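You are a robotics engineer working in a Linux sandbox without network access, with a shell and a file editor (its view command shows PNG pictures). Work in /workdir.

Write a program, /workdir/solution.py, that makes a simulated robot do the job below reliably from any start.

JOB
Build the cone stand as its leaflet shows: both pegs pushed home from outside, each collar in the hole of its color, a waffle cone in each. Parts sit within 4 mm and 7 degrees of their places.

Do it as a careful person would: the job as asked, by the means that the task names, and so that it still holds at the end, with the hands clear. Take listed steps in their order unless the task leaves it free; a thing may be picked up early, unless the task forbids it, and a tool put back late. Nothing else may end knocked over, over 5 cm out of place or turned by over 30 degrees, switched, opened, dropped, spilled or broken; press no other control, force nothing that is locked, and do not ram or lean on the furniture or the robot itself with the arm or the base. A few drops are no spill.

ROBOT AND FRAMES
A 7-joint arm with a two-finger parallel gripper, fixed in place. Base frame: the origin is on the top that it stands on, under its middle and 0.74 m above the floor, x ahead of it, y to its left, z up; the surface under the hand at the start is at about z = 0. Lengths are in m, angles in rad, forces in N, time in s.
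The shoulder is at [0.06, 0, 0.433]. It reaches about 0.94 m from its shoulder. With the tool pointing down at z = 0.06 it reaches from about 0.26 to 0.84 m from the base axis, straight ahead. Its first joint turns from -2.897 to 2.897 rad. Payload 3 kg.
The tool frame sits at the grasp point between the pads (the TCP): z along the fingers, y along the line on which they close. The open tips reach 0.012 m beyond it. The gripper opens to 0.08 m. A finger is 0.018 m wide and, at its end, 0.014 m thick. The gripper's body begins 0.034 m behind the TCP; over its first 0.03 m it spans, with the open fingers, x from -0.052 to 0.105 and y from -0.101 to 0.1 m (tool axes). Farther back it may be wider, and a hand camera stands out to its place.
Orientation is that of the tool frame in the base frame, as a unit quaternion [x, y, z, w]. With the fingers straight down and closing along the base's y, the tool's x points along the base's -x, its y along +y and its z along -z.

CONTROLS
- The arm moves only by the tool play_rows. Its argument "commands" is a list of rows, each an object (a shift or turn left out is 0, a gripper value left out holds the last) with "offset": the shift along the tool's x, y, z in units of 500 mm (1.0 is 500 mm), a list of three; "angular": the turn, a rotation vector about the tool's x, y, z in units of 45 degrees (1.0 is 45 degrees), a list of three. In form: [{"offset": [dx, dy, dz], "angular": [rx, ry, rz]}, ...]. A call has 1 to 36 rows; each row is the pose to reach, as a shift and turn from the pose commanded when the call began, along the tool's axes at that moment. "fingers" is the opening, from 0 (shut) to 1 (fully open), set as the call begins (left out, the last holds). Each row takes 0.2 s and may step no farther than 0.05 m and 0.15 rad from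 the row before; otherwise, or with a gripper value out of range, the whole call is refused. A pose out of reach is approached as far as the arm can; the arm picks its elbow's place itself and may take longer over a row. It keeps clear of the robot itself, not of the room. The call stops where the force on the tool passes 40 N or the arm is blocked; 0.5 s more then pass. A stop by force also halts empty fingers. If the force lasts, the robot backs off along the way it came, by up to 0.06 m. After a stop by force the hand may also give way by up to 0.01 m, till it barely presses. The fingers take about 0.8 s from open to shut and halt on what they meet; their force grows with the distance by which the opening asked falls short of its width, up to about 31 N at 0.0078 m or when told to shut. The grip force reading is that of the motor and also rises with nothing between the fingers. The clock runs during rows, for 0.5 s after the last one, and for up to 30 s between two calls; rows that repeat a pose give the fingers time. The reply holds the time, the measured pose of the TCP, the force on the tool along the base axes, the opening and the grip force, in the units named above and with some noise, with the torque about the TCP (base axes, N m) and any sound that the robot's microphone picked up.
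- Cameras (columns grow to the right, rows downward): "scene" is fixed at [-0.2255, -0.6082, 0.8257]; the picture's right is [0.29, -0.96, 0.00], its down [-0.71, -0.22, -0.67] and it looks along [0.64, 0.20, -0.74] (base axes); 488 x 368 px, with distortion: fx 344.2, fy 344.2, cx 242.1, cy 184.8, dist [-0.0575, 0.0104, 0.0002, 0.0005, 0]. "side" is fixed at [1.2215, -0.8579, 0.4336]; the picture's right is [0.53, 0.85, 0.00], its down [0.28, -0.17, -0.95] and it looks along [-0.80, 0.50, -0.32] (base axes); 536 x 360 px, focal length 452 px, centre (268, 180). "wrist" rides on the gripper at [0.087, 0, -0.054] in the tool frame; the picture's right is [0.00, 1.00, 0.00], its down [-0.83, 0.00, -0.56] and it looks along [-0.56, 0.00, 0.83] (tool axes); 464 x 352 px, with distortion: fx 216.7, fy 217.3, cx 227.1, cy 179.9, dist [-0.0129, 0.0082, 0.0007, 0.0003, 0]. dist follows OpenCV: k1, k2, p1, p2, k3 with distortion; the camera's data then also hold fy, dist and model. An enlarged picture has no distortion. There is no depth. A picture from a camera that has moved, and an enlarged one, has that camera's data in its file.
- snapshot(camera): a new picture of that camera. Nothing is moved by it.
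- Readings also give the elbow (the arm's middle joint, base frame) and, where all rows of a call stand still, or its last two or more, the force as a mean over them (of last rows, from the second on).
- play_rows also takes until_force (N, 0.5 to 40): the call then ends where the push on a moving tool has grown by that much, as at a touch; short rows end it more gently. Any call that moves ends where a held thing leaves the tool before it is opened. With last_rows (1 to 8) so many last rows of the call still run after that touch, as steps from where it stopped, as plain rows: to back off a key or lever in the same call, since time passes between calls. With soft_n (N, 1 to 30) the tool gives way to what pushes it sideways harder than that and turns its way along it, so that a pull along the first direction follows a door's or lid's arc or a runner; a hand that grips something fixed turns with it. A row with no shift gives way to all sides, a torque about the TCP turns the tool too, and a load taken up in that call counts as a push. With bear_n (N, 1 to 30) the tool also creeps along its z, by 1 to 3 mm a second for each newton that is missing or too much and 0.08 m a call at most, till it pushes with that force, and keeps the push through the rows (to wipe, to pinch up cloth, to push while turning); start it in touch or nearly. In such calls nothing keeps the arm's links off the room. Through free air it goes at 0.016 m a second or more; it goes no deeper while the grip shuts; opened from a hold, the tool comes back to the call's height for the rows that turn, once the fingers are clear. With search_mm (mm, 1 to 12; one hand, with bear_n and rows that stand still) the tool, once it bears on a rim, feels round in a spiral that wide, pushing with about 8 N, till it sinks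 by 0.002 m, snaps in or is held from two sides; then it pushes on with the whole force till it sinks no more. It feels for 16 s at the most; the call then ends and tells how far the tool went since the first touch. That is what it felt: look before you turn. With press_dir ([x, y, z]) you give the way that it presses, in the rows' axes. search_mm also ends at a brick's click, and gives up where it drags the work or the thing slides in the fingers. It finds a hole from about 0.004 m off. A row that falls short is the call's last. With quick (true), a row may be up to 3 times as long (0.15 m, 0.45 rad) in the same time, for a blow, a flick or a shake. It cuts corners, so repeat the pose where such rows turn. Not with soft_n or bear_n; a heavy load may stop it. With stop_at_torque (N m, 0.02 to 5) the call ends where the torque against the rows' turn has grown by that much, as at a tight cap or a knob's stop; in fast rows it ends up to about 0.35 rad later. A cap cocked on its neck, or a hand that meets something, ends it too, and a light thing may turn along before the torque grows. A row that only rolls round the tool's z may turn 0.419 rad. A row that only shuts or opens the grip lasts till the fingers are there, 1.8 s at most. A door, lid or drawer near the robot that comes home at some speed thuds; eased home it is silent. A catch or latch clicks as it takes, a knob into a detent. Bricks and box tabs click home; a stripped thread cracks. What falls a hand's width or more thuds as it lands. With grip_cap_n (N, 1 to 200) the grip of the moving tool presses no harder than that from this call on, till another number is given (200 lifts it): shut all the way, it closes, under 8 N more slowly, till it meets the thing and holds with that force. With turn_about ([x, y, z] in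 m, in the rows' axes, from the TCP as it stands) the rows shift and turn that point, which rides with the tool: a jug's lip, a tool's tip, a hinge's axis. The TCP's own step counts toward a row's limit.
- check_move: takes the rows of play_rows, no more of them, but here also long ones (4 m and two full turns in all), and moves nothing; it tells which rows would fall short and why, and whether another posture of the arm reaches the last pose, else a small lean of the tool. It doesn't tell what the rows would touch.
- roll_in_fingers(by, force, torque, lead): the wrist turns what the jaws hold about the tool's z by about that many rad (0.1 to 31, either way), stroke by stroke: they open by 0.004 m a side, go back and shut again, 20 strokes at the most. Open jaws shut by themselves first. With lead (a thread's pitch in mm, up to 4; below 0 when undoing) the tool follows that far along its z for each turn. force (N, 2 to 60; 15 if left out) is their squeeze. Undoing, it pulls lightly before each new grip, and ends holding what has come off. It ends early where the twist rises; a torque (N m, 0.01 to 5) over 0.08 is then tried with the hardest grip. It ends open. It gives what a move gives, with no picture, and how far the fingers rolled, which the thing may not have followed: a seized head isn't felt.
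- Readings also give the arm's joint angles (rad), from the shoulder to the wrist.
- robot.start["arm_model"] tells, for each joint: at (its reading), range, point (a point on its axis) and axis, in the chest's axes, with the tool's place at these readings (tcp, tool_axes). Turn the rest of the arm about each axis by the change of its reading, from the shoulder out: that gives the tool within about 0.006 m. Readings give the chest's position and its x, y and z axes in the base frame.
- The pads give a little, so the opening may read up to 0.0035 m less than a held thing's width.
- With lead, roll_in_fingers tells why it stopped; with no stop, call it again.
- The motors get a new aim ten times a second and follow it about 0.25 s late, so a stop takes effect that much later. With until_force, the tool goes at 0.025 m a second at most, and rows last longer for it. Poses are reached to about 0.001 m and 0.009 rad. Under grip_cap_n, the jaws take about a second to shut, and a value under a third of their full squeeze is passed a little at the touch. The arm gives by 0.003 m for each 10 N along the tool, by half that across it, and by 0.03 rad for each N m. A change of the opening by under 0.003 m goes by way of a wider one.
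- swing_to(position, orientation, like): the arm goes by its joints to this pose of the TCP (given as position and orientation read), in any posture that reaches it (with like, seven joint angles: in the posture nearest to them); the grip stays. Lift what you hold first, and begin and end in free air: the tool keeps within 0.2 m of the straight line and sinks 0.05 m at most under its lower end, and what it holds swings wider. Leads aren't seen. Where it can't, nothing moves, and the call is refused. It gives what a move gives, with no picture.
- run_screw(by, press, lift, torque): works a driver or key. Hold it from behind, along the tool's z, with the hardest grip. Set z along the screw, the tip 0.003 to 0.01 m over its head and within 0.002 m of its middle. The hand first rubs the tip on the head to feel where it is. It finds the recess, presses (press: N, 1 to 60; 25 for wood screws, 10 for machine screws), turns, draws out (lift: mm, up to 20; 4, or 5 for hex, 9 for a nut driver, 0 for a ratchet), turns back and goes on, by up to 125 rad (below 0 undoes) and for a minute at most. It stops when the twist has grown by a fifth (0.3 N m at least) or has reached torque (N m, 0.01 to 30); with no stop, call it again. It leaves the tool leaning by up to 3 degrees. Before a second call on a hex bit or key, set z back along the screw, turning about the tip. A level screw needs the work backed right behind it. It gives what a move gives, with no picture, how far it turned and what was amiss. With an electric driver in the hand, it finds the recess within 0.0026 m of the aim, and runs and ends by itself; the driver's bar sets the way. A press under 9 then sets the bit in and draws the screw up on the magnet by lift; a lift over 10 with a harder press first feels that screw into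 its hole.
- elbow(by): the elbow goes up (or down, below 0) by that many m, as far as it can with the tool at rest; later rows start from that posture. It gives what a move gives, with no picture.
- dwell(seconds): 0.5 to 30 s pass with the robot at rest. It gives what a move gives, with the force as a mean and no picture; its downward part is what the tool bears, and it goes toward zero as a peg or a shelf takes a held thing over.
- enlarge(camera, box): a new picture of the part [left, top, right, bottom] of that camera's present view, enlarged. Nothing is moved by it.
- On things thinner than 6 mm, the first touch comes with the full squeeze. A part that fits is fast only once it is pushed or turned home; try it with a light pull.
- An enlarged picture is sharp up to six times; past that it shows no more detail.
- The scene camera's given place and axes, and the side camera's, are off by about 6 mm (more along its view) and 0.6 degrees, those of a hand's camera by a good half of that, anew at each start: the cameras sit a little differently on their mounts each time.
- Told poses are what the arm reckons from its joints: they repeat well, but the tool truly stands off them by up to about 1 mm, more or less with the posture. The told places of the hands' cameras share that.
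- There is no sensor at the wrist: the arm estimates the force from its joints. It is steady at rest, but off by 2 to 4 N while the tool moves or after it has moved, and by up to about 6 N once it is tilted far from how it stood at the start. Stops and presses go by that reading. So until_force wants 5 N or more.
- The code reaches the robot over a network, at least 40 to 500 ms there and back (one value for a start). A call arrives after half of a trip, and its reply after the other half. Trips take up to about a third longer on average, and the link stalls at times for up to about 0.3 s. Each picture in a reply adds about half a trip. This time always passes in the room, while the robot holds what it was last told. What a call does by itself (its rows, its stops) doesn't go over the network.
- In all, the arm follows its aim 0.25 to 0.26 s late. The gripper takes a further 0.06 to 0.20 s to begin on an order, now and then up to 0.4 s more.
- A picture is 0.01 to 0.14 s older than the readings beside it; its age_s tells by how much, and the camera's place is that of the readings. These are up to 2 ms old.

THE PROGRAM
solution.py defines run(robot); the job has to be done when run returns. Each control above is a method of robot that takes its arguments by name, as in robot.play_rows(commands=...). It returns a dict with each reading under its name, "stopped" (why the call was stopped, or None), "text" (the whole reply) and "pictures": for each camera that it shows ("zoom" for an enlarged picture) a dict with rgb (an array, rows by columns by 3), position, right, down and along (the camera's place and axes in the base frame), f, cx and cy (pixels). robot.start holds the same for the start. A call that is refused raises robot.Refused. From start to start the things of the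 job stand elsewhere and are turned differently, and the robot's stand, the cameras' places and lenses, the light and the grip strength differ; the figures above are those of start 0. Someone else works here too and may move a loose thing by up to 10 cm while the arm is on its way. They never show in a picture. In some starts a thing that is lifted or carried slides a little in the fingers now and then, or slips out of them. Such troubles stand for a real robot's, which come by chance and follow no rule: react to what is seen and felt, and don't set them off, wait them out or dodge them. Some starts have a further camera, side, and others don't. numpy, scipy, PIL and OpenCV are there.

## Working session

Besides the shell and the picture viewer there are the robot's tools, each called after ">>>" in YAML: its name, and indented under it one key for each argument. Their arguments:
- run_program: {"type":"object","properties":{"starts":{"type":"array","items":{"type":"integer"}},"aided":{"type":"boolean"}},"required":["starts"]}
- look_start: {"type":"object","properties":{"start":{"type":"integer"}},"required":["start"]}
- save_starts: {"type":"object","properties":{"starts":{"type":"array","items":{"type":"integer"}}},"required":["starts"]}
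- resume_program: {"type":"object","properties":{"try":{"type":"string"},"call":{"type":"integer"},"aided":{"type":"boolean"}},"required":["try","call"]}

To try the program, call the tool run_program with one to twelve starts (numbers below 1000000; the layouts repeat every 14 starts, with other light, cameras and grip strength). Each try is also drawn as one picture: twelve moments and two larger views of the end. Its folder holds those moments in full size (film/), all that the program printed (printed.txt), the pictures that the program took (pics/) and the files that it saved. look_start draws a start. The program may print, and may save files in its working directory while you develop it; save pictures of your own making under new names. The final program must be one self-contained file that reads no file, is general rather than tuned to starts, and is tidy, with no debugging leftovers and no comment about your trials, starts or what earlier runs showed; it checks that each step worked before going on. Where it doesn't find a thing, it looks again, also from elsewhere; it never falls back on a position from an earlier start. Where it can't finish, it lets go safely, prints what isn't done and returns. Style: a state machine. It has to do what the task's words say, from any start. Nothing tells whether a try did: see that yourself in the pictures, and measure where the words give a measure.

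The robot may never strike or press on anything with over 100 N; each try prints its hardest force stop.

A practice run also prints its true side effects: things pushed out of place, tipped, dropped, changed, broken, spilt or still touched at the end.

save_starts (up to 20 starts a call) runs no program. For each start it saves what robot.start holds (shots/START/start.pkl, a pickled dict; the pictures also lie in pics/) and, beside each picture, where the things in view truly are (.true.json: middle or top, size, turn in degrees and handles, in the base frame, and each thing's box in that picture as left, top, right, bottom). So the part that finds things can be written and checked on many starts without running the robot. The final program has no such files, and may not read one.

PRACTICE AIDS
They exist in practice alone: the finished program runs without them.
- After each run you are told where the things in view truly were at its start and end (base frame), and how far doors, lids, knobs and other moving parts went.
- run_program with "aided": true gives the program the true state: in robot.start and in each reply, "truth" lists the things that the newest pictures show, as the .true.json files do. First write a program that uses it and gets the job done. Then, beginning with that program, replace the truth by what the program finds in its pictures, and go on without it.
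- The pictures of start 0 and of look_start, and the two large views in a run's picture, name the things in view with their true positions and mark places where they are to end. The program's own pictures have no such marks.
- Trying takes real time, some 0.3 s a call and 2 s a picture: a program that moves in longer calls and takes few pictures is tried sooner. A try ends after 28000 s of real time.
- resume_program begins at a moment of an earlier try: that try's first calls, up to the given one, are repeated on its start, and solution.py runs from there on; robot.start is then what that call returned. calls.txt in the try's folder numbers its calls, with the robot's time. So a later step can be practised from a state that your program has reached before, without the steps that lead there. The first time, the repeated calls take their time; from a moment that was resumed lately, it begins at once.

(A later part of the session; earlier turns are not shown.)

```bash
cd /workdir; cat src/a_head* src/b_shapes*
```

```text
"""Builds the cone stand as its leaflet shows.

The parts are found with the wrist camera by fitting their models to the pictures.  Grasps and paths are
planned on a height map of everything that was found.  A state machine (Builder) takes the parts in the
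leaflet's order, and looks at each one before it is gripped, in the hand, and again in its place.
Lengths are in m and angles in rad, except in the part models, which are in mm.
"""
from collections import Counter, namedtuple
from functools import cached_property, lru_cache

import cv2
import numpy as np
from scipy.spatial.transform import Rotation

MM = 1e-3
DEG = np.pi / 180
UP = np.array([0.0, 0.0, 1.0])


class Trouble(Exception):
    """A step did not go as planned."""


# ---------------------------------------------------------------- poses (4 x 4, singly or in stacks)

def pose(at=(0, 0, 0), turn=(0, 0, 0)):
    """The pose with this origin and this rotation vector."""
    at, turn = np.broadcast_arrays(np.asarray(at, float), np.asarray(turn, float))
    result = np.zeros(at.shape[:-1] + (4, 4))
    result[..., :3, :3] = Rotation.from_rotvec(turn.reshape(-1, 3).copy()).as_matrix().reshape(at.shape + (3,))
    result[..., :3, 3] = at
    result[..., 3, 3] = 1
    return result


def spin(axis, angle):
    """Turns about the x, y or z axis (0, 1 or 2)."""
    return pose(turn=np.multiply.outer(angle, np.eye(3)[axis]))


def from_axes(at, x, y, z):
    result = pose(at)
    result[:3, :3] = Rotation.from_matrix(np.column_stack([x, y, z])).as_matrix()
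    return result


def inverse(frame):
    return np.linalg.inv(frame)


def rotvec(frame):
    return Rotation.from_matrix(frame[..., :3, :3]).as_rotvec()


def carry(frame, points):
    """Points given in the frame (or in each of a stack of frames), in the frame's parent."""
    return points @ frame[..., :3, :3].swapaxes(-1, -2) + frame[..., None, :3, 3]


def apart(first, second):
    """The distance and the angle between two poses."""
    step = inverse(first) @ second
    return norm(step[..., :3, 3]), norm(rotvec(step))


def between(first, second, shares):
    """Poses on the straight way from the first to the second."""
    step = inverse(first) @ second
    return first @ pose(shares[:, None] * step[..., :3, 3], shares[:, None] * rotvec(step))


def paced(chain, step, turn=0.14):
    """Poses along a chain of poses, at most a step and a turn apart, that start and end gently."""
    chain = np.array(chain)
    distances, angles = apart(chain[:-1], chain[1:])
    efforts = np.r_[0, np.cumsum(np.maximum(distances / step, angles / turn) + 1e-9)]
    ramp = np.arange(np.ceil(efforts[-1]) + 2 if efforts[-1] > 0.1 else 1) + 1
    shares = np.cumsum(np.minimum(np.minimum(ramp, ramp[::-1]), 3))
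    marks = np.interp(shares / shares[-1] * efforts[-1], efforts, np.arange(len(chain)))
    links = np.minimum(marks.astype(int), len(chain) - 2)
    return between(chain[links], chain[links + 1], marks - links)


def raised(frame, height):
    return pose(np.multiply.outer(height, UP)) @ frame


def heading(frame):
    return np.arctan2(frame[..., 1, 0] - frame[..., 0, 1], frame[..., 0, 0] + frame[..., 1, 1])


def norm(vectors):
    return np.linalg.norm(vectors, axis=-1)


def unit(vectors):
    return vectors / (norm(vectors)[..., None] + 1e-12)


def span(reach, step):
    """Evenly spaced values from -reach to reach, zero among them."""
    return np.linspace(-reach, reach, 2 * int(np.ceil(reach / step - 1e-9)) + 1)


def grid(*axes):
    return np.stack(np.meshgrid(*axes, indexing='ij'), -1).reshape(-1, len(axes))


def some(rows, count):
    """At most so many of the rows, taken from all over."""
    return rows[np.sort(np.random.default_rng(0).permutation(len(rows))[:count])]


# ---------------------------------------------------------------- models of the parts

AIR, SLATE, STEEL, GREEN, WOOD, WALNUT, BROWN, WAFFLE, PURPLE, PINK, BLACK, BLUE, TABLE = range(13)


class Prism:
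    """A prism (in mm) over a rectangle of half sizes a, b with corner radius r, wider at its top by grow."""

    def __init__(self, tint, a, b, bottom, top, x=0, y=0, r=0, grow=0):
        self.tint = tint
        self.middle, self.half = np.array([x, y]) * MM, np.array([a, b]) * MM
        self.bottom, self.top, self.r = bottom * MM, top * MM, r * MM
        self.slope = grow / (top - bottom)
        self.round = a == b == r

    def holds(self, points):
        x, y = (np.abs(points[..., k] - self.middle[k]) - self.half[k] + self.r for k in (0, 1))
        z = points[..., 2]
        outside = np.hypot(np.maximum(x, 0), np.maximum(y, 0)) - self.r if self.r else np.maximum(x, y)
        return (outside <= self.slope * (z - self.bottom)) & (z >= self.bottom) & (z <= self.top)

    def outline(self, z, step):
        """Points round the prism at this height, and their outward directions."""
        grown = self.slope * (z - self.bottom)
        r = self.r + grown if self.r else 0
        core = self.half + grown - r
        points, angles = [], []
        for side in range(4):
            first, second = (core * [(1, -1), (1, 1), (-1, 1), (-1, -1)][k % 4] for k in (side, side + 1))
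            count = int(np.ceil(norm(second - first) / step - 1e-6))
            points += [first + (second - first) * (k + 0.5) / count for k in range(count)]
            angles += [side] * count
            count = int(np.ceil(r * np.pi / 2 / step))
            points += [second] * count
            angles += [side + (k + 0.5) / count for k in range(count)]
        angles = np.array(angles) * np.pi / 2
        outward = np.c_[np.cos(angles), np.sin(angles), 0 * angles]
        return np.c_[np.array(points) + self.middle, 0 * angles + z] + r * outward, outward

    def heights(self, step):
        count = int(np.ceil((self.top - self.bottom) / step))
        return self.bottom + (self.top - self.bottom) * (np.arange(count) + 0.5) / count

    def edges(self, step):
        """Rows of a point and a direction along the prism's edges."""
        rows = []
        for z in (self.bottom, self.top):
            points, outward = self.outline(z, step)
            rows.append(np.c_[points, np.cross(UP, outward)])
        for corner in grid((-1, 1), (-1, 1)) if not self.r else ():
            z = self.heights(step)
            places = self.middle + corner * (self.half + self.slope * (z[:, None] - self.bottom))
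            along = np.r_[corner * self.slope, 1]
            rows.append(np.c_[places, z, np.tile(along / norm(along), (len(z), 1))])
        return np.vstack(rows)

    def contour(self, eye, step):
        """Like edges, for the two lines at which a round prism curves out of sight."""
        off = eye[:2] - self.middle
        cosine = (self.r + self.slope * (eye[2] - self.bottom)) / (norm(off) + 1e-9)
        rows = [np.empty((0, 6))]
        for side in (-1, 1) if self.round and abs(cosine) < 0.97 else ():
            angle = np.arctan2(off[1], off[0]) + side * np.arccos(cosine)
            outward, z = np.array([np.cos(angle), np.sin(angle)]), self.heights(step)
            places = self.middle + np.outer(self.r + self.slope * (z - self.bottom), outward)
            along = np.r_[outward * self.slope, 1]
            rows.append(np.c_[places, z, np.tile(along / norm(along), (len(z), 1))])
        return np.vstack(rows)

    def skin(self, step):
        """Rows of a point and a direction across the prism's faces."""
        rows = [np.c_[self.outline(z, step)] for z in self.heights(step)]
        for z in (self.bottom, self.top):
            half = self.half + self.slope * (z - self.bottom) - 1e-5
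            places = self.middle + grid(span(half[0], step), span(half[1], step))
            points = np.c_[places, np.full(len(places), z)]
            points = points[self.holds(points)]
            rows.append(np.c_[points, np.tile(UP, (len(points), 1))])
        return np.vstack(rows)


def disc(tint, r, bottom, top, x=0, grow=0):
    return Prism(tint, r, r, bottom, top, x=x, r=r, grow=grow)


Pinch = namedtuple('Pinch', 'at axis width cost')


class Shape:
    """A solid made of prisms; later ones override earlier ones, and those of AIR cut holes.

    Its origin is the middle of its underside as it sits in the stand.  symmetry counts the turns about z
    that leave it alike.  rests are the turns (in degrees) in which it can lie, those that it is best set down
    in first, and leans the turns off a rest from which it falls into it.  It is laid out in the usual one of
    its rests, lifted so far over the tray.  Pinches tell where, along which axis and across what width it can
    be gripped, and squeeze how hard.
    """

    def __init__(self, prisms, step=3, rounding=0, symmetry=1, rests=((0, 0, 0),), leans=(), usual=0, lift=0,
                 pinches=(), squeeze=200):
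        self.prisms, self.usual, self.pinches, self.squeeze = prisms, usual, pinches, squeeze
        self.step, self.rounding, self.lift = step * MM, rounding * MM, lift * MM
        self.round = symmetry > 2
        self.twins = spin(2, np.arange(symmetry) * 2 * np.pi / symmetry)
        self.turns, self.leans = (pose(turn=np.array(turns) * DEG) for turns in (rests, ((0, 0, 0), *leans)))
        solids = [p for p in prisms if p.tint != AIR]
        halves = [p.half + max(p.slope, 0) * (p.top - p.bottom) for p in solids]
        self.low = np.min([np.r_[p.middle - h, p.bottom] for p, h in zip(solids, halves)], 0)
        self.high = np.max([np.r_[p.middle + h, p.top] for p, h in zip(solids, halves)], 0)
        self.middle = (self.low + self.high) / 2
        self.radius = norm(self.high - self.low) / 2
        self.corners = grid(*zip(self.low, self.high))

    def tint_at(self, points):
        tints = np.zeros(points.shape[:-1], int)
        for prism in self.prisms:
            tints[prism.holds(points)] = prism.tint
        return tints

    @cached_property
    def creases(self):
        """The edges at which the surface bends or changes colour, and the way out of those that are square."""
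        edges = np.vstack([p.edges(self.step) for p in self.prisms])
        edges = edges[np.sort(np.unique(np.round(edges[:, :3], 4), axis=0, return_index=True)[1])]
        first = unit(np.cross(edges[:, 3:], np.where(np.abs(edges[:, 5:]) > 0.3, [1.0, 0, 0], UP)))
        angles = (np.arange(12)[:, None, None] + 0.4) * np.pi / 6
        probes = np.cos(angles) * first + np.sin(angles) * np.cross(edges[:, 3:], first)
        tints = self.tint_at(edges[:, :3] + 0.3 * MM * probes)
        solid = (tints != AIR).sum(0)
        painted = tints.max(0) != np.where(tints == AIR, TABLE, tints).min(0)
        outward = unit((probes * (tints == AIR)[..., None]).sum(0)) * (solid == 3)[:, None]
        return np.c_[edges, outward][(solid > 0) & (solid < 12) & ((solid != 6) | painted)]

    def edges(self, eye):
        """Rows of a point and a direction along each line that it shows to an eye in its own frame."""
        edges = np.vstack([self.creases] + [np.pad(p.contour(eye, self.step), ((0, 0), (0, 3)))
                                            for p in self.prisms if p.tint != AIR])
        points, along, outward = np.split(edges, 3, axis=1)
        aside = np.cross(unit(eye - points), along)
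        end_on, aside = norm(aside) < 0.25, unit(aside)
        aside *= np.where(self.tint_at(points + 0.2 * MM * aside) == AIR, 1, -1)[:, None]
        shown = ~end_on & ~self.hides(points + 0.2 * MM * aside, eye)
        facing = (aside * outward).sum(1, keepdims=True)
        bulge = np.where(np.abs(facing) > 0.71, aside * np.sign(facing), outward)
        return np.c_[points + self.rounding * (bulge - np.sqrt(2) * outward), along][shown]

    @cached_property
    def skin(self):
        """Rows of a point on the surface and its tint."""
        rows = np.vstack([p.skin(1.4 * MM) for p in self.prisms])
        inner, outer = (self.tint_at(rows[:, :3] + side * 0.2 * MM * rows[:, 3:]) for side in (-1, 1))
        return np.c_[rows[:, :3], inner + outer][(inner == AIR) != (outer == AIR)]

    @cached_property
    def points(self):
        """A thinner cloud of surface points."""
        points = self.skin[:, :3]
        return points[np.unique(np.round(points / (5 * MM)), axis=0, return_index=True)[1]]

    def grounded(self, turns):
        """The poses with these turns in which it touches the ground, with its middle over the origin."""
        lowest = carry(turns, self.skin[:, :3])[..., 2].min(1)
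        return pose(-np.c_[carry(turns, self.middle[None])[:, 0, :2], lowest]) @ turns

    @cached_property
    def rests(self):
        return self.grounded(self.turns)

    @cached_property
    def releases(self):
        """For each rest, the poses in which it may be let go to come to lie so."""
        return [raised(self.grounded(self.leans @ turn), 2 * MM) for turn in self.turns]

    def headings(self, frame):
        """The angle about the vertical after which it looks the same again as it lies."""
        return 2 * np.pi / (len(self.twins) if abs(frame[2, 2]) > 0.9 else 1)

    def hides(self, points, eye):
        """Which of the points it keeps from an eye; all in its own frame."""
        rays = eye - points
        rays /= norm(rays)[:, None]
        with np.errstate(divide='ignore', invalid='ignore'):
            walls = (np.array([self.low, self.high])[:, None] - points) / rays
        enter = np.maximum(np.nanmax(walls.min(0), 1), 0.8 * MM)
        leave = np.minimum(np.nanmin(walls.max(0), 1), norm(eye - points))
        hidden = enter < leave
        steps = enter[hidden] + (leave - enter)[hidden] * np.linspace(0.01, 0.99, 36)[:, None] ** 1.6
        hidden[hidden] = self.tint_at(points[hidden] + steps[..., None] * rays[hidden]).any(0)
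        return hidden


Thing = namedtuple('Thing', 'shape pose')


def middle(thing):
    return carry(thing.pose, thing.shape.middle[None])[..., 0, :]


def aligned(thing, frame):
    """Of the poses in which the thing looks as it does now, the nearest to the frame."""
    if thing.shape.round:
        return thing.pose @ spin(2, heading(inverse(thing.pose) @ frame))
    twins = thing.pose @ thing.shape.twins
    return twins[apart(twins, frame)[1].argmin()]


def deviation(thing, frame):
    """How far the thing is shifted and turned from lying in the frame."""
    return norm(middle(thing) - middle(Thing(thing.shape, frame))), apart(aligned(thing, frame), frame)[1]


RECESS_X, SLOT_X = 62, 140
RINGS = {PURPLE: -93, PINK: -31, BLACK: 31, BLUE: 93}
COLOUR_NAMES = {PURPLE: 'purple', PINK: 'pink', BLACK: 'black', BLUE: 'blue'}
BOTH = (-1, 1)

FOOT = Shape([Prism(SLATE, 165, 50, 0, 24)]
             + [Prism(AIR, 57.4, 28.4, 16, 24, x=s * RECESS_X) for s in BOTH]
             + [Prism(AIR, 4.6, 20.7, 6, 24, x=s * SLOT_X) for s in BOTH], step=4, symmetry=2)

DISH = Shape([Prism(STEEL, 56, 27, 0, 21.6, r=6.5), Prism(AIR, 53.2, 24.2, 2.3, 21.6, r=5.6)],
             rounding=1.6, symmetry=2, rests=((0, 0, 0), (0, 90, 0), (90, 0, 0), (180, 0, 0)),
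             pinches=(Pinch((54.6, 0, 21), 0, 2.8, 0), Pinch((0, 25.6, 21), 1, 2.8, 1), Pinch((0, 0, 11), 1, 54, 2),
                      Pinch((0, 10, 11), 2, 22, 3), Pinch((30, 0, 11), 1, 54, 3)))

UPRIGHT = Shape([Prism(GREEN, 2, 18, 0, 2, grow=2), Prism(GREEN, 4, 20, 2, 18), Prism(GREEN, 4, 28, 18, 100),
                 Prism(GREEN, 4, 15, 100, 128), Prism(GREEN, 4, 15, 128, 130, grow=-2), Prism(AIR, 4, 4.6, 108, 117.4)],
                step=2, symmetry=2, rests=((0, 90, 0), (0, 0, 0)), usual=1, lift=0.7,
                pinches=(Pinch((0, 0, 116), 0, 8, 0), Pinch((0, 0, 116), 1, 30, 2), Pinch((0, 0, 85), 1, 56, 2)))

RACK = Shape([Prism(GREEN, 162, 29, 0, 8)]
             + [disc(tint, 26.2, 7.5, 8, x=x) for tint, x in RINGS.items()]
             + [disc(AIR, 22.3, 0, 8, x=x) for x in RINGS.values()]
             + [Prism(AIR, 4.8, 15.8, 0, 8, x=s * SLOT_X) for s in BOTH], step=4, rounding=0.3, lift=8,
             pinches=(Pinch((0, 0, 6), 0, 19, 0), Pinch((0, 0, 6), 1, 58, 1)))

PEG = Shape([Prism(WALNUT, 8, 8, 0, 18, x=-10), Prism(WALNUT, 9.1, 4.1, 0, 8.2, x=7.1)], step=1.2, rounding=1,
            rests=((0, 0, 0), (0, -90, 0), (90, 0, 0), (-90, 0, 0), (180, 0, 0)),
            leans=((20, 0, 0), (-20, 0, 0), (0, 20, 0), (0, -20, 0)),
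            pinches=(Pinch((-14, 0, 9), 1, 16, 0), Pinch((-10, 0, 9), 1, 16, 1), Pinch((-10, 0, 9), 2, 18, 1),
                     Pinch((-0.5, 0, 4), 0, 35.5, 2)))

COLLARS = {tint: Shape([disc(tint, 21.5, 0, 7.5), disc(tint, 26.4, 7.5, 18), disc(AIR, 15, 0, 18, grow=3.4)],
                       step=2, rounding=0.3, symmetry=24, rests=((0, 0, 0), (0, 90, 0), (180, 0, 0)), leans=((0, 8, 0),),
                       pinches=(Pinch((0, 0, 13), 1, 53, 0), Pinch((0, 0, 10), 1, 53, 2), Pinch((0, 22, 13), 1, 9, 2)))
           for tint in RINGS}

CONE = Shape([disc(WAFFLE, 3.4, 0, 102, grow=19.2), disc(BROWN, 22.7, 102, 120, grow=3.4),
              disc(BROWN, 3.5, 9, 102, grow=16.5), disc(AIR, 3, 10, 120, grow=19)],
             step=2, symmetry=24, rests=((0, 79.3, 0), (0, 180, 0)), leans=((0, 14.7, 0),), usual=1, squeeze=6,
             pinches=(Pinch((0, 0, 42), 1, 25, 0), Pinch((0, 0, 106), 1, 49, 0)))

CONE_TRAY, PART_TRAY = (Shape([Prism(WOOD, half, 172, 0, 10), Prism(WOOD, half, 4, 10, 34, y=168)], step=6)
                        for half in (100, 119.5))
FITTED_TRAY = Shape(PART_TRAY.prisms + [Prism(WOOD, 35, 3.5, 10, 18, x=80, y=s * 124) for s in BOTH]
                    + [Prism(tint, a, b, 10, 27, x=x, y=105.5)
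                       for x in (-85, -30) for tint, a, b in ((WOOD, 12, 29), (AIR, 4.6, 20.7))], step=6)
TRAY_TOP = 10 * MM


def fingers(narrow, wide, margin=0):
    """The room (in the tool frame) that the fingers sweep between two openings, with a margin in mm."""
    inner, outer = narrow / MM / 2, wide / MM / 2
    return [Prism(BLACK, x + margin, (outer - inner + thick) / 2 + margin, back, front,
                  y=s * ((outer + inner + thick) / 2 + set_back))
            for s in BOTH for x, thick, set_back, back, front in ((9, 14.5, 0, -8, 12), (10.5, 21, 4, -34, -8))]


def palm(margin=0):
    """The gripper's body and its camera."""
    blocks = ((21, 102, -60, -34, 0), (31, 102, -140, -60, 0), (17, 18, -81, -43, -36),
              (19, 15, -83, -47, 91), (30, 7, -98, -68, 50))
    return [Prism(BLACK, a + margin, b + margin, back - margin, front + margin, x=x) for a, b, back, front, x in blocks]


def cloud(prisms, step):
    return np.vstack([rows[:, :3] for p in prisms for rows in (p.edges(step), p.skin(step))])
```

```bash
cd /workdir; cat src/c_vision* src/d_arm*
```

```text
# ---------------------------------------------------------------- seeing

# Hue of each tint against the white of the table: log(red / green), log(blue / green) and log(brightness),
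# and how far each of these may stray.
PALETTE = {
    SLATE: ((-0.02, 0.04, -1.1), (0.13, 0.15, 0.8)),
    STEEL: ((0.01, -0.02, -0.75), (0.16, 0.24, 0.7)),
    GREEN: ((-0.29, -0.14, -0.6), (0.21, 0.2, 1.0)),
    WOOD: ((0.23, -0.46, -0.4), (0.16, 0.28, 0.7)),
    WALNUT: ((0.18, -0.16, -1.2), (0.22, 0.3, 1.15)),
    BROWN: ((0.28, -0.3, -1.4), (0.22, 0.38, 1.3)),
    WAFFLE: ((0.35, -0.65, -0.4), (0.17, 0.3, 0.9)),
    PURPLE: ((0.33, 0.53, -0.7), (0.25, 0.33, 1.1)),
    PINK: ((0.68, 0.26, -0.4), (0.35, 0.22, 1.0)),
    BLACK: ((0.04, -0.12, -1.7), (0.3, 0.3, 1.0)),
    BLUE: ((-0.16, 0.52, -0.6), (0.3, 0.32, 1.1)),
    TABLE: ((0, 0, 0), (0.1, 0.15, 0.55)),
}

LYING = np.array([30 * MM, 30 * MM, 0.3 * MM, 0.002, 0.002, 0.5])
FREE = np.array([10 * MM, 10 * MM, 10 * MM, 0.2, 0.2, 0.2])
WIDE = (6, 4, 2.5, 1.5, 1, 1)

Match = namedtuple('Match', 'pose support colour seen evidence')


def told_pose(picture):
    return from_axes(picture['position'], picture['right'], picture['down'], picture['along'])


def table_white(rgb):
    """The colour of the table, from a picture that shows much of it."""
    pixels = rgb.reshape(-1, 3)[::7]
    low, high = np.percentile(pixels.min(1), (60, 90))
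    return np.median(pixels[(pixels.min(1) >= low) & (pixels.min(1) <= high)], 0)


class View:
    """An undistorted picture.  The camera truly stands at told @ mount."""

    def __init__(self, picture, mount, white, hand):
        self.told = told_pose(picture)
        self.camera = self.told @ mount
        self.f, self.centre = picture['f'], np.array([picture['cx'], picture['cy']])
        self.rgb = np.asarray(picture['rgb'], np.float32) / 255
        self.size = np.array(self.rgb.shape[1::-1])
        self.white = table_white(self.rgb) if white is None else white
        self.fingers, self.blockers = [hand], []
        self.spreads = {}
        lab = cv2.GaussianBlur(cv2.cvtColor(self.rgb, cv2.COLOR_RGB2Lab), (0, 0), 1.0)
        self.slopes = [cv2.Sobel(lab, -1, 1 - k, k, scale=1 / 8) for k in (0, 1)]
        self.grain = float(np.percentile(norm(self.slopes[0]), 35))

    @property
    def eye(self):
        return self.camera[:3, 3]

    def project(self, points):
        """Pixels of points in the room, and their distances along the camera's axis."""
        local = (points - self.eye) @ self.camera[:3, :3]
        depth = np.maximum(local[..., 2], 1e-3)
        return self.centre + self.f * local[..., :2] / depth[..., None], depth

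    def covers(self, pixels):
        return ((pixels > 2) & (pixels < self.size - 3)).all(-1)

    def normals(self, points, directions):
        """Directions in the picture across edges in the room."""
        along = self.project(points + 1e-4 * directions)[0] - self.project(points)[0]
        return unit(along[..., ::-1] * (-1, 1))

    def eye_in(self, frame):
        return carry(inverse(frame), self.eye[None])[0]

    def in_sight(self, points):
        """Which points in the room are in the picture and not behind a blocker."""
        free = self.covers(self.project(points)[0])
        for blocker in self.fingers + self.blockers:
            free[free] = ~blocker.shape.hides(carry(inverse(blocker.pose), points[free]), self.eye_in(blocker.pose))
        return free

    def edges(self, thing):
        edges = thing.shape.edges(self.eye_in(thing.pose))
        return edges[self.in_sight(carry(thing.pose, edges[:, :3]))]

    def skin(self, thing, count):
        skin = some(thing.shape.skin, 3 * count)
        skin = skin[~thing.shape.hides(skin[:, :3], self.eye_in(thing.pose))]
        return skin[self.in_sight(carry(thing.pose, skin[:, :3]))]

    @cached_property
    def hues(self):
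        red, green, blue = np.moveaxis(np.log(cv2.GaussianBlur(self.rgb, (0, 0), 1.2) / self.white + 0.04), -1, 0)
        return np.dstack([red - green, blue - green, np.maximum(np.maximum(red, green), blue)])

    @cached_property
    def tints(self):
        """For each tint, how well each pixel goes with it."""
        maps = np.zeros((TABLE + 1,) + self.rgb.shape[:2], np.float32)
        for tint, (usual, leeway) in PALETTE.items():
            maps[tint] = 1 / (1 + (((self.hues - usual) / leeway) ** 2).sum(-1) ** 3)
        return maps

    @cached_property
    def ridges(self):
        """For each of 8 directions, how clearly an edge runs across it at each pixel."""
        across, down = self.slopes
        whole = (across ** 2 + down ** 2).sum(-1) + 1e-9
        maps = []
        for angle in np.arange(8) * np.pi / 8:
            part = ((across * np.float32(np.cos(angle)) + down * np.float32(np.sin(angle))) ** 2).sum(-1)
            maps.append(part / (part + (4 * self.grain + 0.4) ** 2) * (part / whole) ** 3)
        return maps

    def spread(self, pixels):
        """The ridges, widened by so many pixels."""
        if pixels not in self.spreads:
            widen = np.ones((2 * pixels + 1,) * 2, np.uint8)
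            self.spreads[pixels] = np.array([cv2.GaussianBlur(cv2.dilate(m, widen), (0, 0), 0.6 * pixels + 0.5)
                                             for m in self.ridges])
        return self.spreads[pixels]

    def average(self, maps, layers, pixels):
        """The mean of the maps over rows of pixels; what is out of the picture counts little."""
        column, row = np.moveaxis(np.clip(pixels + 0.5, 0, self.size - 1).astype(int), -1, 0)
        return np.where(self.covers(pixels), maps[layers, row, column], 0.25).mean(-1)

    def colour_score(self, poses, skin):
        return self.average(self.tints, skin[:, 3].astype(int), self.project(carry(poses, skin[:, :3]))[0])

    def edge_score(self, poses, edges, slack):
        points = carry(poses, edges[:, :3])
        pixels, depth = self.project(points)
        normals = self.normals(points, edges[:, 3:] @ poses[..., :3, :3].swapaxes(-1, -2))
        layers = np.round(np.arctan2(normals[..., 1], normals[..., 0]) * 8 / np.pi).astype(int) % 8
        return self.average(self.spread(int(slack * self.f / depth.mean() + 0.5)), layers, pixels)

    def trace(self, thing, reach):
        """Seeks the picture's edges across those of the thing, within reach.

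        Gives the thing's edge points in sight, the pixels found for them, the directions sought in and
        whether anything was found.
        """
        edges = self.edges(thing)
        points = carry(thing.pose, edges[:, :3])
        pixels, depth = self.project(points)
        normals = self.normals(points, edges[:, 3:] @ thing.pose[:3, :3].T)
        if not len(points):
            return edges[:, :3], pixels, normals, np.zeros(0, bool)
        reach = np.clip(reach * self.f / depth, 2.0, 40)[:, None]
        steps = np.arange(-int(reach.max()) - 2, int(reach.max()) + 3)
        along = normals[:, ::-1] * (-1, 1)
        lines = (pixels + np.array([-2, 0, 2])[:, None, None] * along)[:, :, None] + normals[:, None] * steps[:, None]
        slopes = np.stack([np.mean([cv2.remap(slope, line, None, cv2.INTER_LINEAR) for line in lines.astype(np.float32)], 0)
                           for slope in self.slopes], -1)
        size, askew = (norm((slopes * way[:, None, None]).sum(-1)) for way in (normals, along))
        before, here, after, steps = size[:, :-2], size[:, 1:-1], size[:, 2:], steps[1:-1]
        peaks = (here >= before) & (here > after) & (np.abs(steps) <= reach)
        peaks &= (here > 2 * self.grain + 0.15) & (here > 2.2 * askew[:, 1:-1])
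        merit = peaks * here / (here + 4 * self.grain + 1) * np.exp(-1.4 * (steps / reach) ** 2)
        best = np.arange(len(merit)), merit.argmax(1)
        between = 0.5 * (before - after)[best] / np.minimum((before - 2 * here + after)[best], -1e-9)
        found = pixels + normals * (steps[best[1]] + np.clip(between, -0.5, 0.5))[:, None]
        return edges[:, :3], found, normals, peaks[best]

    def misfit(self, frame, traced):
        """How far traced points lie off their edges (in m, at the thing), with their places and the way off."""
        points, found, normals, _ = traced
        world = carry(frame, points)
        pixels, depth = self.project(world)
        outward = np.c_[normals, -((pixels - self.centre) * normals).sum(1) / self.f] @ self.camera[:3, :3].T
        return ((pixels - found) * normals).sum(1) * depth / self.f, world, outward, depth / self.f

    def bears_out(self, thing):
        """For the thing's edge points in sight: whether the picture has an edge there, the way across, and the trace."""
        traced = self.trace(thing, 1.0 * MM)
        off, _, outward, pixel = self.misfit(thing.pose, traced)
        return traced[3] & (np.abs(off) < np.maximum(0.6 * MM, 1.2 * pixel)), outward, traced

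    def borrowed(self, thing):
        """The share of the edges found for the thing that a blocker accounts for just as well."""
        hits, _, (_, pixels, normals, _) = self.bears_out(thing)
        taken = np.zeros(len(hits), bool)
        for blocker in self.blockers:
            edges = blocker.shape.edges(self.eye_in(blocker.pose))
            points = carry(blocker.pose, edges[:, :3])
            theirs, depth = self.project(points)
            across = self.normals(points, edges[:, 3:] @ blocker.pose[:3, :3].T)
            off, scale = pixels[:, None] - theirs, self.f / depth
            taken |= ((norm(off) < 1 + 0.6 * blocker.shape.step * scale) & (np.abs(normals @ across.T) > 0.9)
                      & (np.abs((off * across).sum(-1)) < 1 + 1 * MM * scale)).any(1)
        return (taken & hits).sum() / (hits.sum() + 1)


def fit(views, thing, leeway, basis=None, reaches=(2.5, 1.5, 1.0, 1.0), mount=False):
    """Moves the thing's model onto the edges in the views, within a leeway along and about the axes of a basis.

    With mount, the camera's seat on the hand is corrected too.
    """
    shape, start = thing.shape, thing.pose
    basis = pose(middle(thing)) if basis is None else basis
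    weights = np.r_[1 / leeway, np.repeat([1 / (4 * MM), 1 / 0.01], 3) if mount else []] ** 2
    change, cameras = np.zeros(len(weights)), [view.camera for view in views]
    frame = start
    for reach in reaches:
        traces = [view.trace(Thing(shape, frame), reach * MM) for view in views]
        for _ in range(3):
            stiffness, pull = np.diag(weights), -weights * change
            for view, traced in zip(views, traces):
                off, world, outward, pixel = view.misfit(frame, traced)
                slopes = [motion_slopes(basis, world, outward)]
                slopes = np.hstack(slopes + [-motion_slopes(view.camera, world, outward)] * mount)
                scale = np.maximum(0.2 * reach * MM, 0.5 * pixel)
                trust = traced[3] / (1 + (off / scale) ** 2) / np.maximum(0.6 * MM, 1.5 * pixel) ** 2
                stiffness += slopes.T @ (slopes * trust[:, None])
                pull -= slopes.T @ (off * trust)
            change += np.linalg.solve(stiffness, pull)
            frame = basis @ pose(change[:3], change[3:6]) @ inverse(basis) @ start
            for view, camera in zip(views, cameras) if mount else ():
                view.camera = camera @ pose(change[6:9], change[9:])
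    return judge(views, Thing(shape, frame))


def motion_slopes(basis, points, directions):
    """How far points go along their directions for a shift along, or a turn about, each axis of a basis."""
    return np.c_[directions @ basis[:3, :3], np.cross(points - basis[:3, 3], directions) @ basis[:3, :3]]


def judge(views, thing):
    """How well the views bear the thing out.

    support is the share of its edges in sight that are found, and is held down where those that run one way
    are missing.  colour is the share of its surface that has the right hue, seen the share of its edges that
    is in sight, and evidence the length of the edges found, less half of those missed.
    """
    hits, outward = (np.concatenate(rows) for rows in zip(*[view.bears_out(thing)[:2] for view in views]))
    weights = (unit(outward[:, :2]) @ spin(2, np.arange(6) * np.pi / 6)[:, :2, 0].T) ** 4
    weakest = ((hits @ weights + 2) / (weights.sum(0) + 4)).min()
    colours = [view.colour_score(thing.pose, skin) for view in views if len(skin := view.skin(thing, 100))]
    return Match(thing.pose, min(hits.sum() / (len(hits) + 5), weakest + 0.25), np.mean(colours or [0]),
                 len(hits) / len(views) / len(thing.shape.creases), (1.5 * hits - 0.5).sum() * thing.shape.step)


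def nudged(views, thing, leeway, basis, shifts):
    """Close fits from starts shifted along the axes of a basis, for edges that are easily taken for their neighbours."""
    return [fit(views, Thing(thing.shape, pose(basis[:3, :3] @ shift) @ thing.pose), leeway, basis, (1.0, 1.0))
            for shift in shifts]


def slide(views, thing, reach, step, basis):
    """The pose that suits the views best among those within reach along and about the axes of a basis."""
    offsets = grid(*map(span, reach, step / np.repeat([1, thing.shape.radius], 3)))
    poses = basis @ pose(offsets[:, :3], offsets[:, 3:]) @ inverse(basis) @ thing.pose
    scores = -0.02 * norm(offsets / (np.array(reach) + 1e-9))
    for view in views:
        edges, skin = some(view.edges(thing), 110), view.skin(thing, 30)
        if len(edges) >= 8 and len(skin) >= 2:
            scores += np.concatenate([view.edge_score(part, edges, step / 2) + 0.3 * view.colour_score(part, skin)
                                      for part in np.array_split(poses, 1 + len(poses) // 3000)])
    return Thing(thing.shape, poses[scores.argmax()])


def narrow_down(views, thing, reach, basis):
    """Seeks the thing coarsely, then finely, within reach along and about the axes of a basis."""
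    reach = np.array(reach, float)
    for step in (max(3 * MM, reach[:3].max() / 7), 1.5 * MM):
        thing = slide(views, thing, reach, step, basis)
        reach = np.minimum(reach, step * np.repeat([1, 1.5 / thing.shape.radius], 3))
    return thing


def locate(views, thing, reach, turn):
    """Fits a thing that lies within reach and turn of where it is thought to lie."""
    turn *= thing.shape.headings(thing.pose) > 1
    return fit(views, narrow_down(views, thing, (reach, reach, 0, 0, 0, turn), pose(middle(thing))), LYING)


def guesses(views, shape, rest, places, step, count):
    """The poses, lying in this rest at one of the places, whose colours and edges suit the views best."""
    above = carry(inverse(rest), 2 * UP[None])[0]
    skin = some(shape.skin, 600)
    if len(np.unique(skin[:, 3])) > 1:
        skin = skin[~shape.hides(skin[:, :3], above)]
    tints, counts = np.unique(skin[:, 3], return_counts=True)
    skin = np.vstack([some(skin[skin[:, 3] == tint], int(np.ceil(30 * number / len(skin))))
                      for tint, number in zip(tints, counts)])
    hull = cv2.convexHull(carry(rest, shape.points)[:, :2].astype(np.float32))[:, 0]
    border = some(np.concatenate(np.linspace(hull, np.roll(hull, 1, 0), 6)), 24)
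    border = np.c_[border * (1 + 2 * step / np.abs(hull).max(0)), np.zeros(len(border))]
    border = np.c_[carry(inverse(rest), border), np.full(len(border), tints[counts.argmax()])]
    edges = some(shape.edges(above), 80)

    def colours(poses):
        return sum(view.colour_score(poses, skin) - 0.5 * view.colour_score(poses, border) for view in views)

    period = shape.headings(rest)
    turns = spin(2, np.arange(0, period, min(0.3, 1.5 * step / shape.radius)) if period > 1 else [0.0]) @ rest
    places = pose(places)
    scores = np.concatenate([colours(places @ turn) for turn in turns])
    best = np.argsort(-scores)[:8000]
    poses = places[best % len(places)] @ turns[best // len(places)]
    scores = scores[best] + 2 * sum(view.edge_score(poses, edges, 0.6 * step) for view in views)
    middles, found = middle(Thing(shape, poses)), []
    while len(found) < count and scores.max() > 0:
        found.append(poses[scores.argmax()])
        alike = (poses[:, :3, :3] * found[-1][:3, :3]).sum((1, 2)) > 0
        scores[(norm(middles - middles[scores.argmax()]) < 20 * MM) & (alike | (len(shape.twins) > 1))] = 0
    return found


def discover(views, shape, rest, floor, count):
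    """Fits the shape, lying in this rest, at its likeliest places in the views; floor gives places their heights."""
    step = np.clip(shape.radius / 10, 4 * MM, 12 * MM)
    places = floor(views[0].eye[:2] + grid(span(0.7, step), span(0.7, step)))
    places = places[np.any([view.covers(view.project(places)[0]) for view in views], 0)]
    return [locate(views, Thing(shape, guess), 1.5 * step, min(0.3, 1.5 * step / shape.radius))
            for guess in (guesses(views, shape, rest, places, step, count) if len(places) else ())]


def merit(match):
    return match.support * np.sqrt(match.colour) * min(1, 0.3 + 3 * match.seen)


def outdoes(rival, match, margin=0.07):
    return merit(rival) > merit(match) + margin and rival.evidence > match.evidence


def overturns(shape, rival, match):
    """Whether the rival is clearly another pose than the match, and clearly a better one."""
    return np.greater(deviation(Thing(shape, rival.pose), match.pose), (2 * MM, 3 * DEG)).any() and outdoes(rival, match)

# ---------------------------------------------------------------- the arm

DOWN = spin(1, np.pi)
FULL_OPENING = 80 * MM


class Chain:
    """The arm's kinematics, for stacks of postures."""

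    USUAL = np.array([0, 0.2, 0, 2.2, 0, 0.8, -0.8])
    ELBOW_UP = np.array([1, 1, 0, 1, 1, 1, 1])  # with the third joint at rest, the elbow is at its highest
    BALL = 60 * MM * unit(grid((-1, 0, 1), (-1, 0, 1), (-1, -0.4, 0)))

    def __init__(self, start):
        model = start['arm_model']
        axes = unit(np.array(model['axis']))
        across = unit(np.cross(axes, (0.3, 0.5, 0.8)))
        frames = [from_axes(at, x, np.cross(z, x), z) for at, x, z in zip(model['point'], across, axes)]
        frames.append(from_axes(model['tcp'], *model['tool_axes']))
        self.links = inverse(np.array([np.eye(4)] + frames[:-1])) @ frames
        self.links[0] = from_axes(start['chest position'], *start['chest axes']) @ self.links[0]
        self.at = np.array(model['at'])
        self.low, self.high = np.array(model['range']).T
        self.low[[1, 3]] = -0.6, 0.5  # the arm neither leans back into the unseen room nor stretches out

    def frames(self, joints):
        """The frames of the seven joints (their z is the axis) and of the tool."""
        frames = np.empty((8, len(joints), 4, 4))
        frames[0] = self.links[0]
        for k, angle in enumerate((joints - self.at).T[..., None]):
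            x, y, cosine, sine = frames[k, ..., 0].copy(), frames[k, ..., 1].copy(), np.cos(angle), np.sin(angle)
            frames[k, ..., 0], frames[k, ..., 1] = cosine * x + sine * y, cosine * y - sine * x
            frames[k + 1] = (frames[k].reshape(-1, 4) @ self.links[k + 1]).reshape(-1, 4, 4)
        return frames

    def bulk(self, frames):
        """Points on the underside of the wrist and the forearm."""
        wrist, flange = frames[4, :, :3, 3], frames[6, :, :3, 3]
        forearm, bracket, ahead = frames[4:7, :, :3, 2]
        centres = [wrist + out * bracket - back * forearm
                   for out, back in ((0, 0), (0.075, 0), (0.075, 0.09), (0.05, 0.18), (0, 0.27))]
        centres += [flange - back * ahead for back in (0.03, 0.11)]
        return (np.stack(centres, 1)[:, :, None] + self.BALL).reshape(len(wrist), -1, 3)

    def advance(self, joints, tools, free):
        """Postures nearer to the tool poses, by the least motion of the free joints, and how far off they were."""
        frames = self.frames(joints)
        turn = np.cross(frames[7, :, :3, :3], tools[:, :3, :3], axis=1).sum(2) / 2
        error = np.c_[(tools - frames[7])[:, :3, 3], 0.3 * turn]
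        axes = frames[:7, :, :3, 2] * free[:, None, None]
        slopes = np.dstack([np.cross(axes, (frames[7] - frames[:7])[..., :3, 3]), 0.3 * axes]).swapaxes(0, 1)
        change = (slopes @ np.linalg.solve(slopes.swapaxes(1, 2) @ slopes + 1e-4 * np.eye(6), error[..., None]))[..., 0]
        return joints + change / np.maximum(1, np.abs(change).max(1, keepdims=True) / 0.35), norm(error)

    def track(self, joints, tools):
        """The postures that the robot takes by itself as it runs through the poses."""
        postures = [joints[None]]
        for tool in np.repeat(tools[:, None], 2, 0):
            postures.append(self.advance(postures[-1], tool, np.ones(7))[0])
        return np.vstack(postures[2::2])

    def elbow_aside(self, joints):
        """How far the elbow is from the upright plane through the shoulder and the wrist."""
        shoulder, elbow, wrist = self.frames(joints[None])[[1, 3, 4], 0, :3, 3]
        return abs(unit(np.cross(wrist - shoulder, UP)) @ (elbow - shoulder))

    def solve(self, tools):
        """Elbow-up postures for tool poses, and how awkward each is (infinite where there is none)."""
        joints = np.tile(self.USUAL, (len(tools), 1))
        joints[:, 0] = np.arctan2(*(tools - self.links[0])[:, 1::-1, 3].T)
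        joints[:, 6] += heading(inverse(self.frames(joints)[7]) @ tools)
        unsolved = np.arange(len(tools))
        for _ in range(25):
            joints[unsolved], errors = self.advance(joints[unsolved], tools[unsolved], self.ELBOW_UP)
            unsolved = unsolved[errors > 1 * MM]
            if not len(unsolved):
                break
        centre = (self.low[6] + self.high[6]) / 2
        joints[:, 6] = (joints[:, 6] - centre + np.pi) % (2 * np.pi) + centre - np.pi
        room = np.minimum(joints - self.low, self.high - joints)
        awkward = (np.maximum(0.4 - room, 0) ** 2).sum(1) * 25 + 0.3 * joints[:, 4] ** 2 + 0.03 * (joints[:, 6] - centre) ** 2
        awkward[room.min(1) < 0.1] = awkward[unsolved] = np.inf
        return joints, awkward


class Arm:
    """Moves the tool and takes pictures.  Poses are kept in the frame in which the camera's place is told."""

    def __init__(self, robot):
        self.robot, self.chain = robot, Chain(robot.start)
        self.drift = np.zeros(3)
        self.note(robot.start)
        self.lens = robot.start['pictures']['wrist']
        self.seat = inverse(self.tool) @ told_pose(self.lens)
        self.pairs = []

    def note(self, reply):
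        self.reading = pose(reply['position'], Rotation.from_quat(reply['orientation']).as_rotvec())
        self.tool = pose(self.drift) @ self.reading
        self.joints, self.width = np.array(reply['joint angles']), reply['gripper_width']
        self.stopped = reply['stopped']

    def reconcile(self):
        """Parts the camera's seat on the hand from the small offset between readings and pictures."""
        readings, cameras = np.array(self.pairs).swapaxes(0, 1)
        rows = [np.c_[reading[:3, :3], np.eye(3)] for reading in readings] + [np.eye(6)[3:] * 0.2]
        found = np.linalg.lstsq(np.vstack(rows), np.r_[(cameras - readings)[:, :3, 3].ravel(), 0, 0, 0], rcond=None)[0]
        turn = Rotation.from_matrix((inverse(readings) @ cameras)[:, :3, :3]).mean().as_rotvec()
        self.seat, self.drift = pose(found[:3], turn), found[3:]

    def photograph(self, points):
        """An enlarged picture of the wrist camera that takes in the points."""
        local = carry(inverse(self.tool @ self.seat), points)
        size = np.array(np.shape(self.lens['rgb'])[1::-1])
        pixels = (self.lens['cx'], self.lens['cy']) + self.lens['f'] * local[:, :2] / np.maximum(local[:, 2:], 0.01)
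        low, high = np.clip([pixels.min(0), pixels.max(0)], 0, size)
        half = size * max(((high - low) / size).max(), 1 / 6) / 2
        centre = np.clip((low + high) / 2, half, size - half)
        box = np.round(np.r_[centre - half, centre + half]).astype(int).tolist()
        picture = self.robot.enlarge(camera='wrist', box=box)['pictures']['zoom']
        self.pairs.append((self.reading, told_pose(picture)))
        self.tool = told_pose(picture) @ inverse(self.seat)
        return picture

    def follow(self, tools, **options):
        """Runs through the poses; False if it is stopped or falls short."""
        for part in np.array_split(tools, np.ceil(len(tools) / 35)):
            rows = [{'offset': (step[:3, 3] / 0.5).tolist(), 'angular': (rotvec(step) / (45 * DEG)).tolist()}
                    for step in inverse(self.tool) @ part]
            self.note(self.robot.play_rows(commands=rows + rows[-1:], **options))
            if self.stopped or np.greater(apart(self.tool, part[-1]), (10 * MM, 4 * DEG)).any():
                return False
        return True

    def sweep(self, chains, step=40 * MM, **options):
        """Runs along chains of poses in free air; False if it falls short."""
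        arrived = self.follow(np.concatenate([paced(chain, step) for chain in chains]), **options)
        if self.stopped:
            raise Trouble(f'the arm was stopped ({self.stopped})')
        return arrived

    def glide(self, tool, step=25 * MM):
        if np.greater(apart(self.tool, tool), (1.5 * MM, 0.6 * DEG)).any():
            self.sweep([(self.tool, tool)], step)

    def rise_to(self, height):
        if height > self.tool[2, 3]:
            self.glide(raised(self.tool, height - self.tool[2, 3]))

    def feel(self, tool, force):
        """Goes slowly and straight toward a pose, till it meets this force; tells how far it stayed from it."""
        distance, angle = apart(self.tool, tool)
        count = int(max(distance / (4.8 * MM), angle / 0.04)) + 1
        self.follow(between(self.tool, tool, (np.arange(count) + 1) / count), until_force=force)
        return apart(self.tool, tool)[0]

    def open(self, width):
        self.stay(4, fingers=min(float(width) / FULL_OPENING, 1.0))

    def stay(self, rows, **options):
        self.note(self.robot.play_rows(commands=[{'offset': [0, 0, 0]}] * rows, **options))

    def lift_elbow(self):
        """Brings the elbow back up where it has strayed; the tool stays."""
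        if self.chain.elbow_aside(self.joints) > 35 * MM:
            (joints,), (awkward,) = self.chain.solve(self.tool[None])
            if np.isfinite(awkward) and np.abs(joints - self.joints).max() < 0.5:
                self.swing(self.tool, joints)
            else:
                self.note(self.robot.elbow(by=0.3))

    def swing(self, tool, joints):
        try:
            self.note(self.robot.swing_to(position=(tool[:3, 3] - self.drift).tolist(), like=joints.tolist(),
                                          orientation=Rotation.from_matrix(tool[:3, :3]).as_quat().tolist()))
        except self.robot.Refused as refusal:
            raise Trouble(f'the arm cannot get there ({refusal})') from None
```

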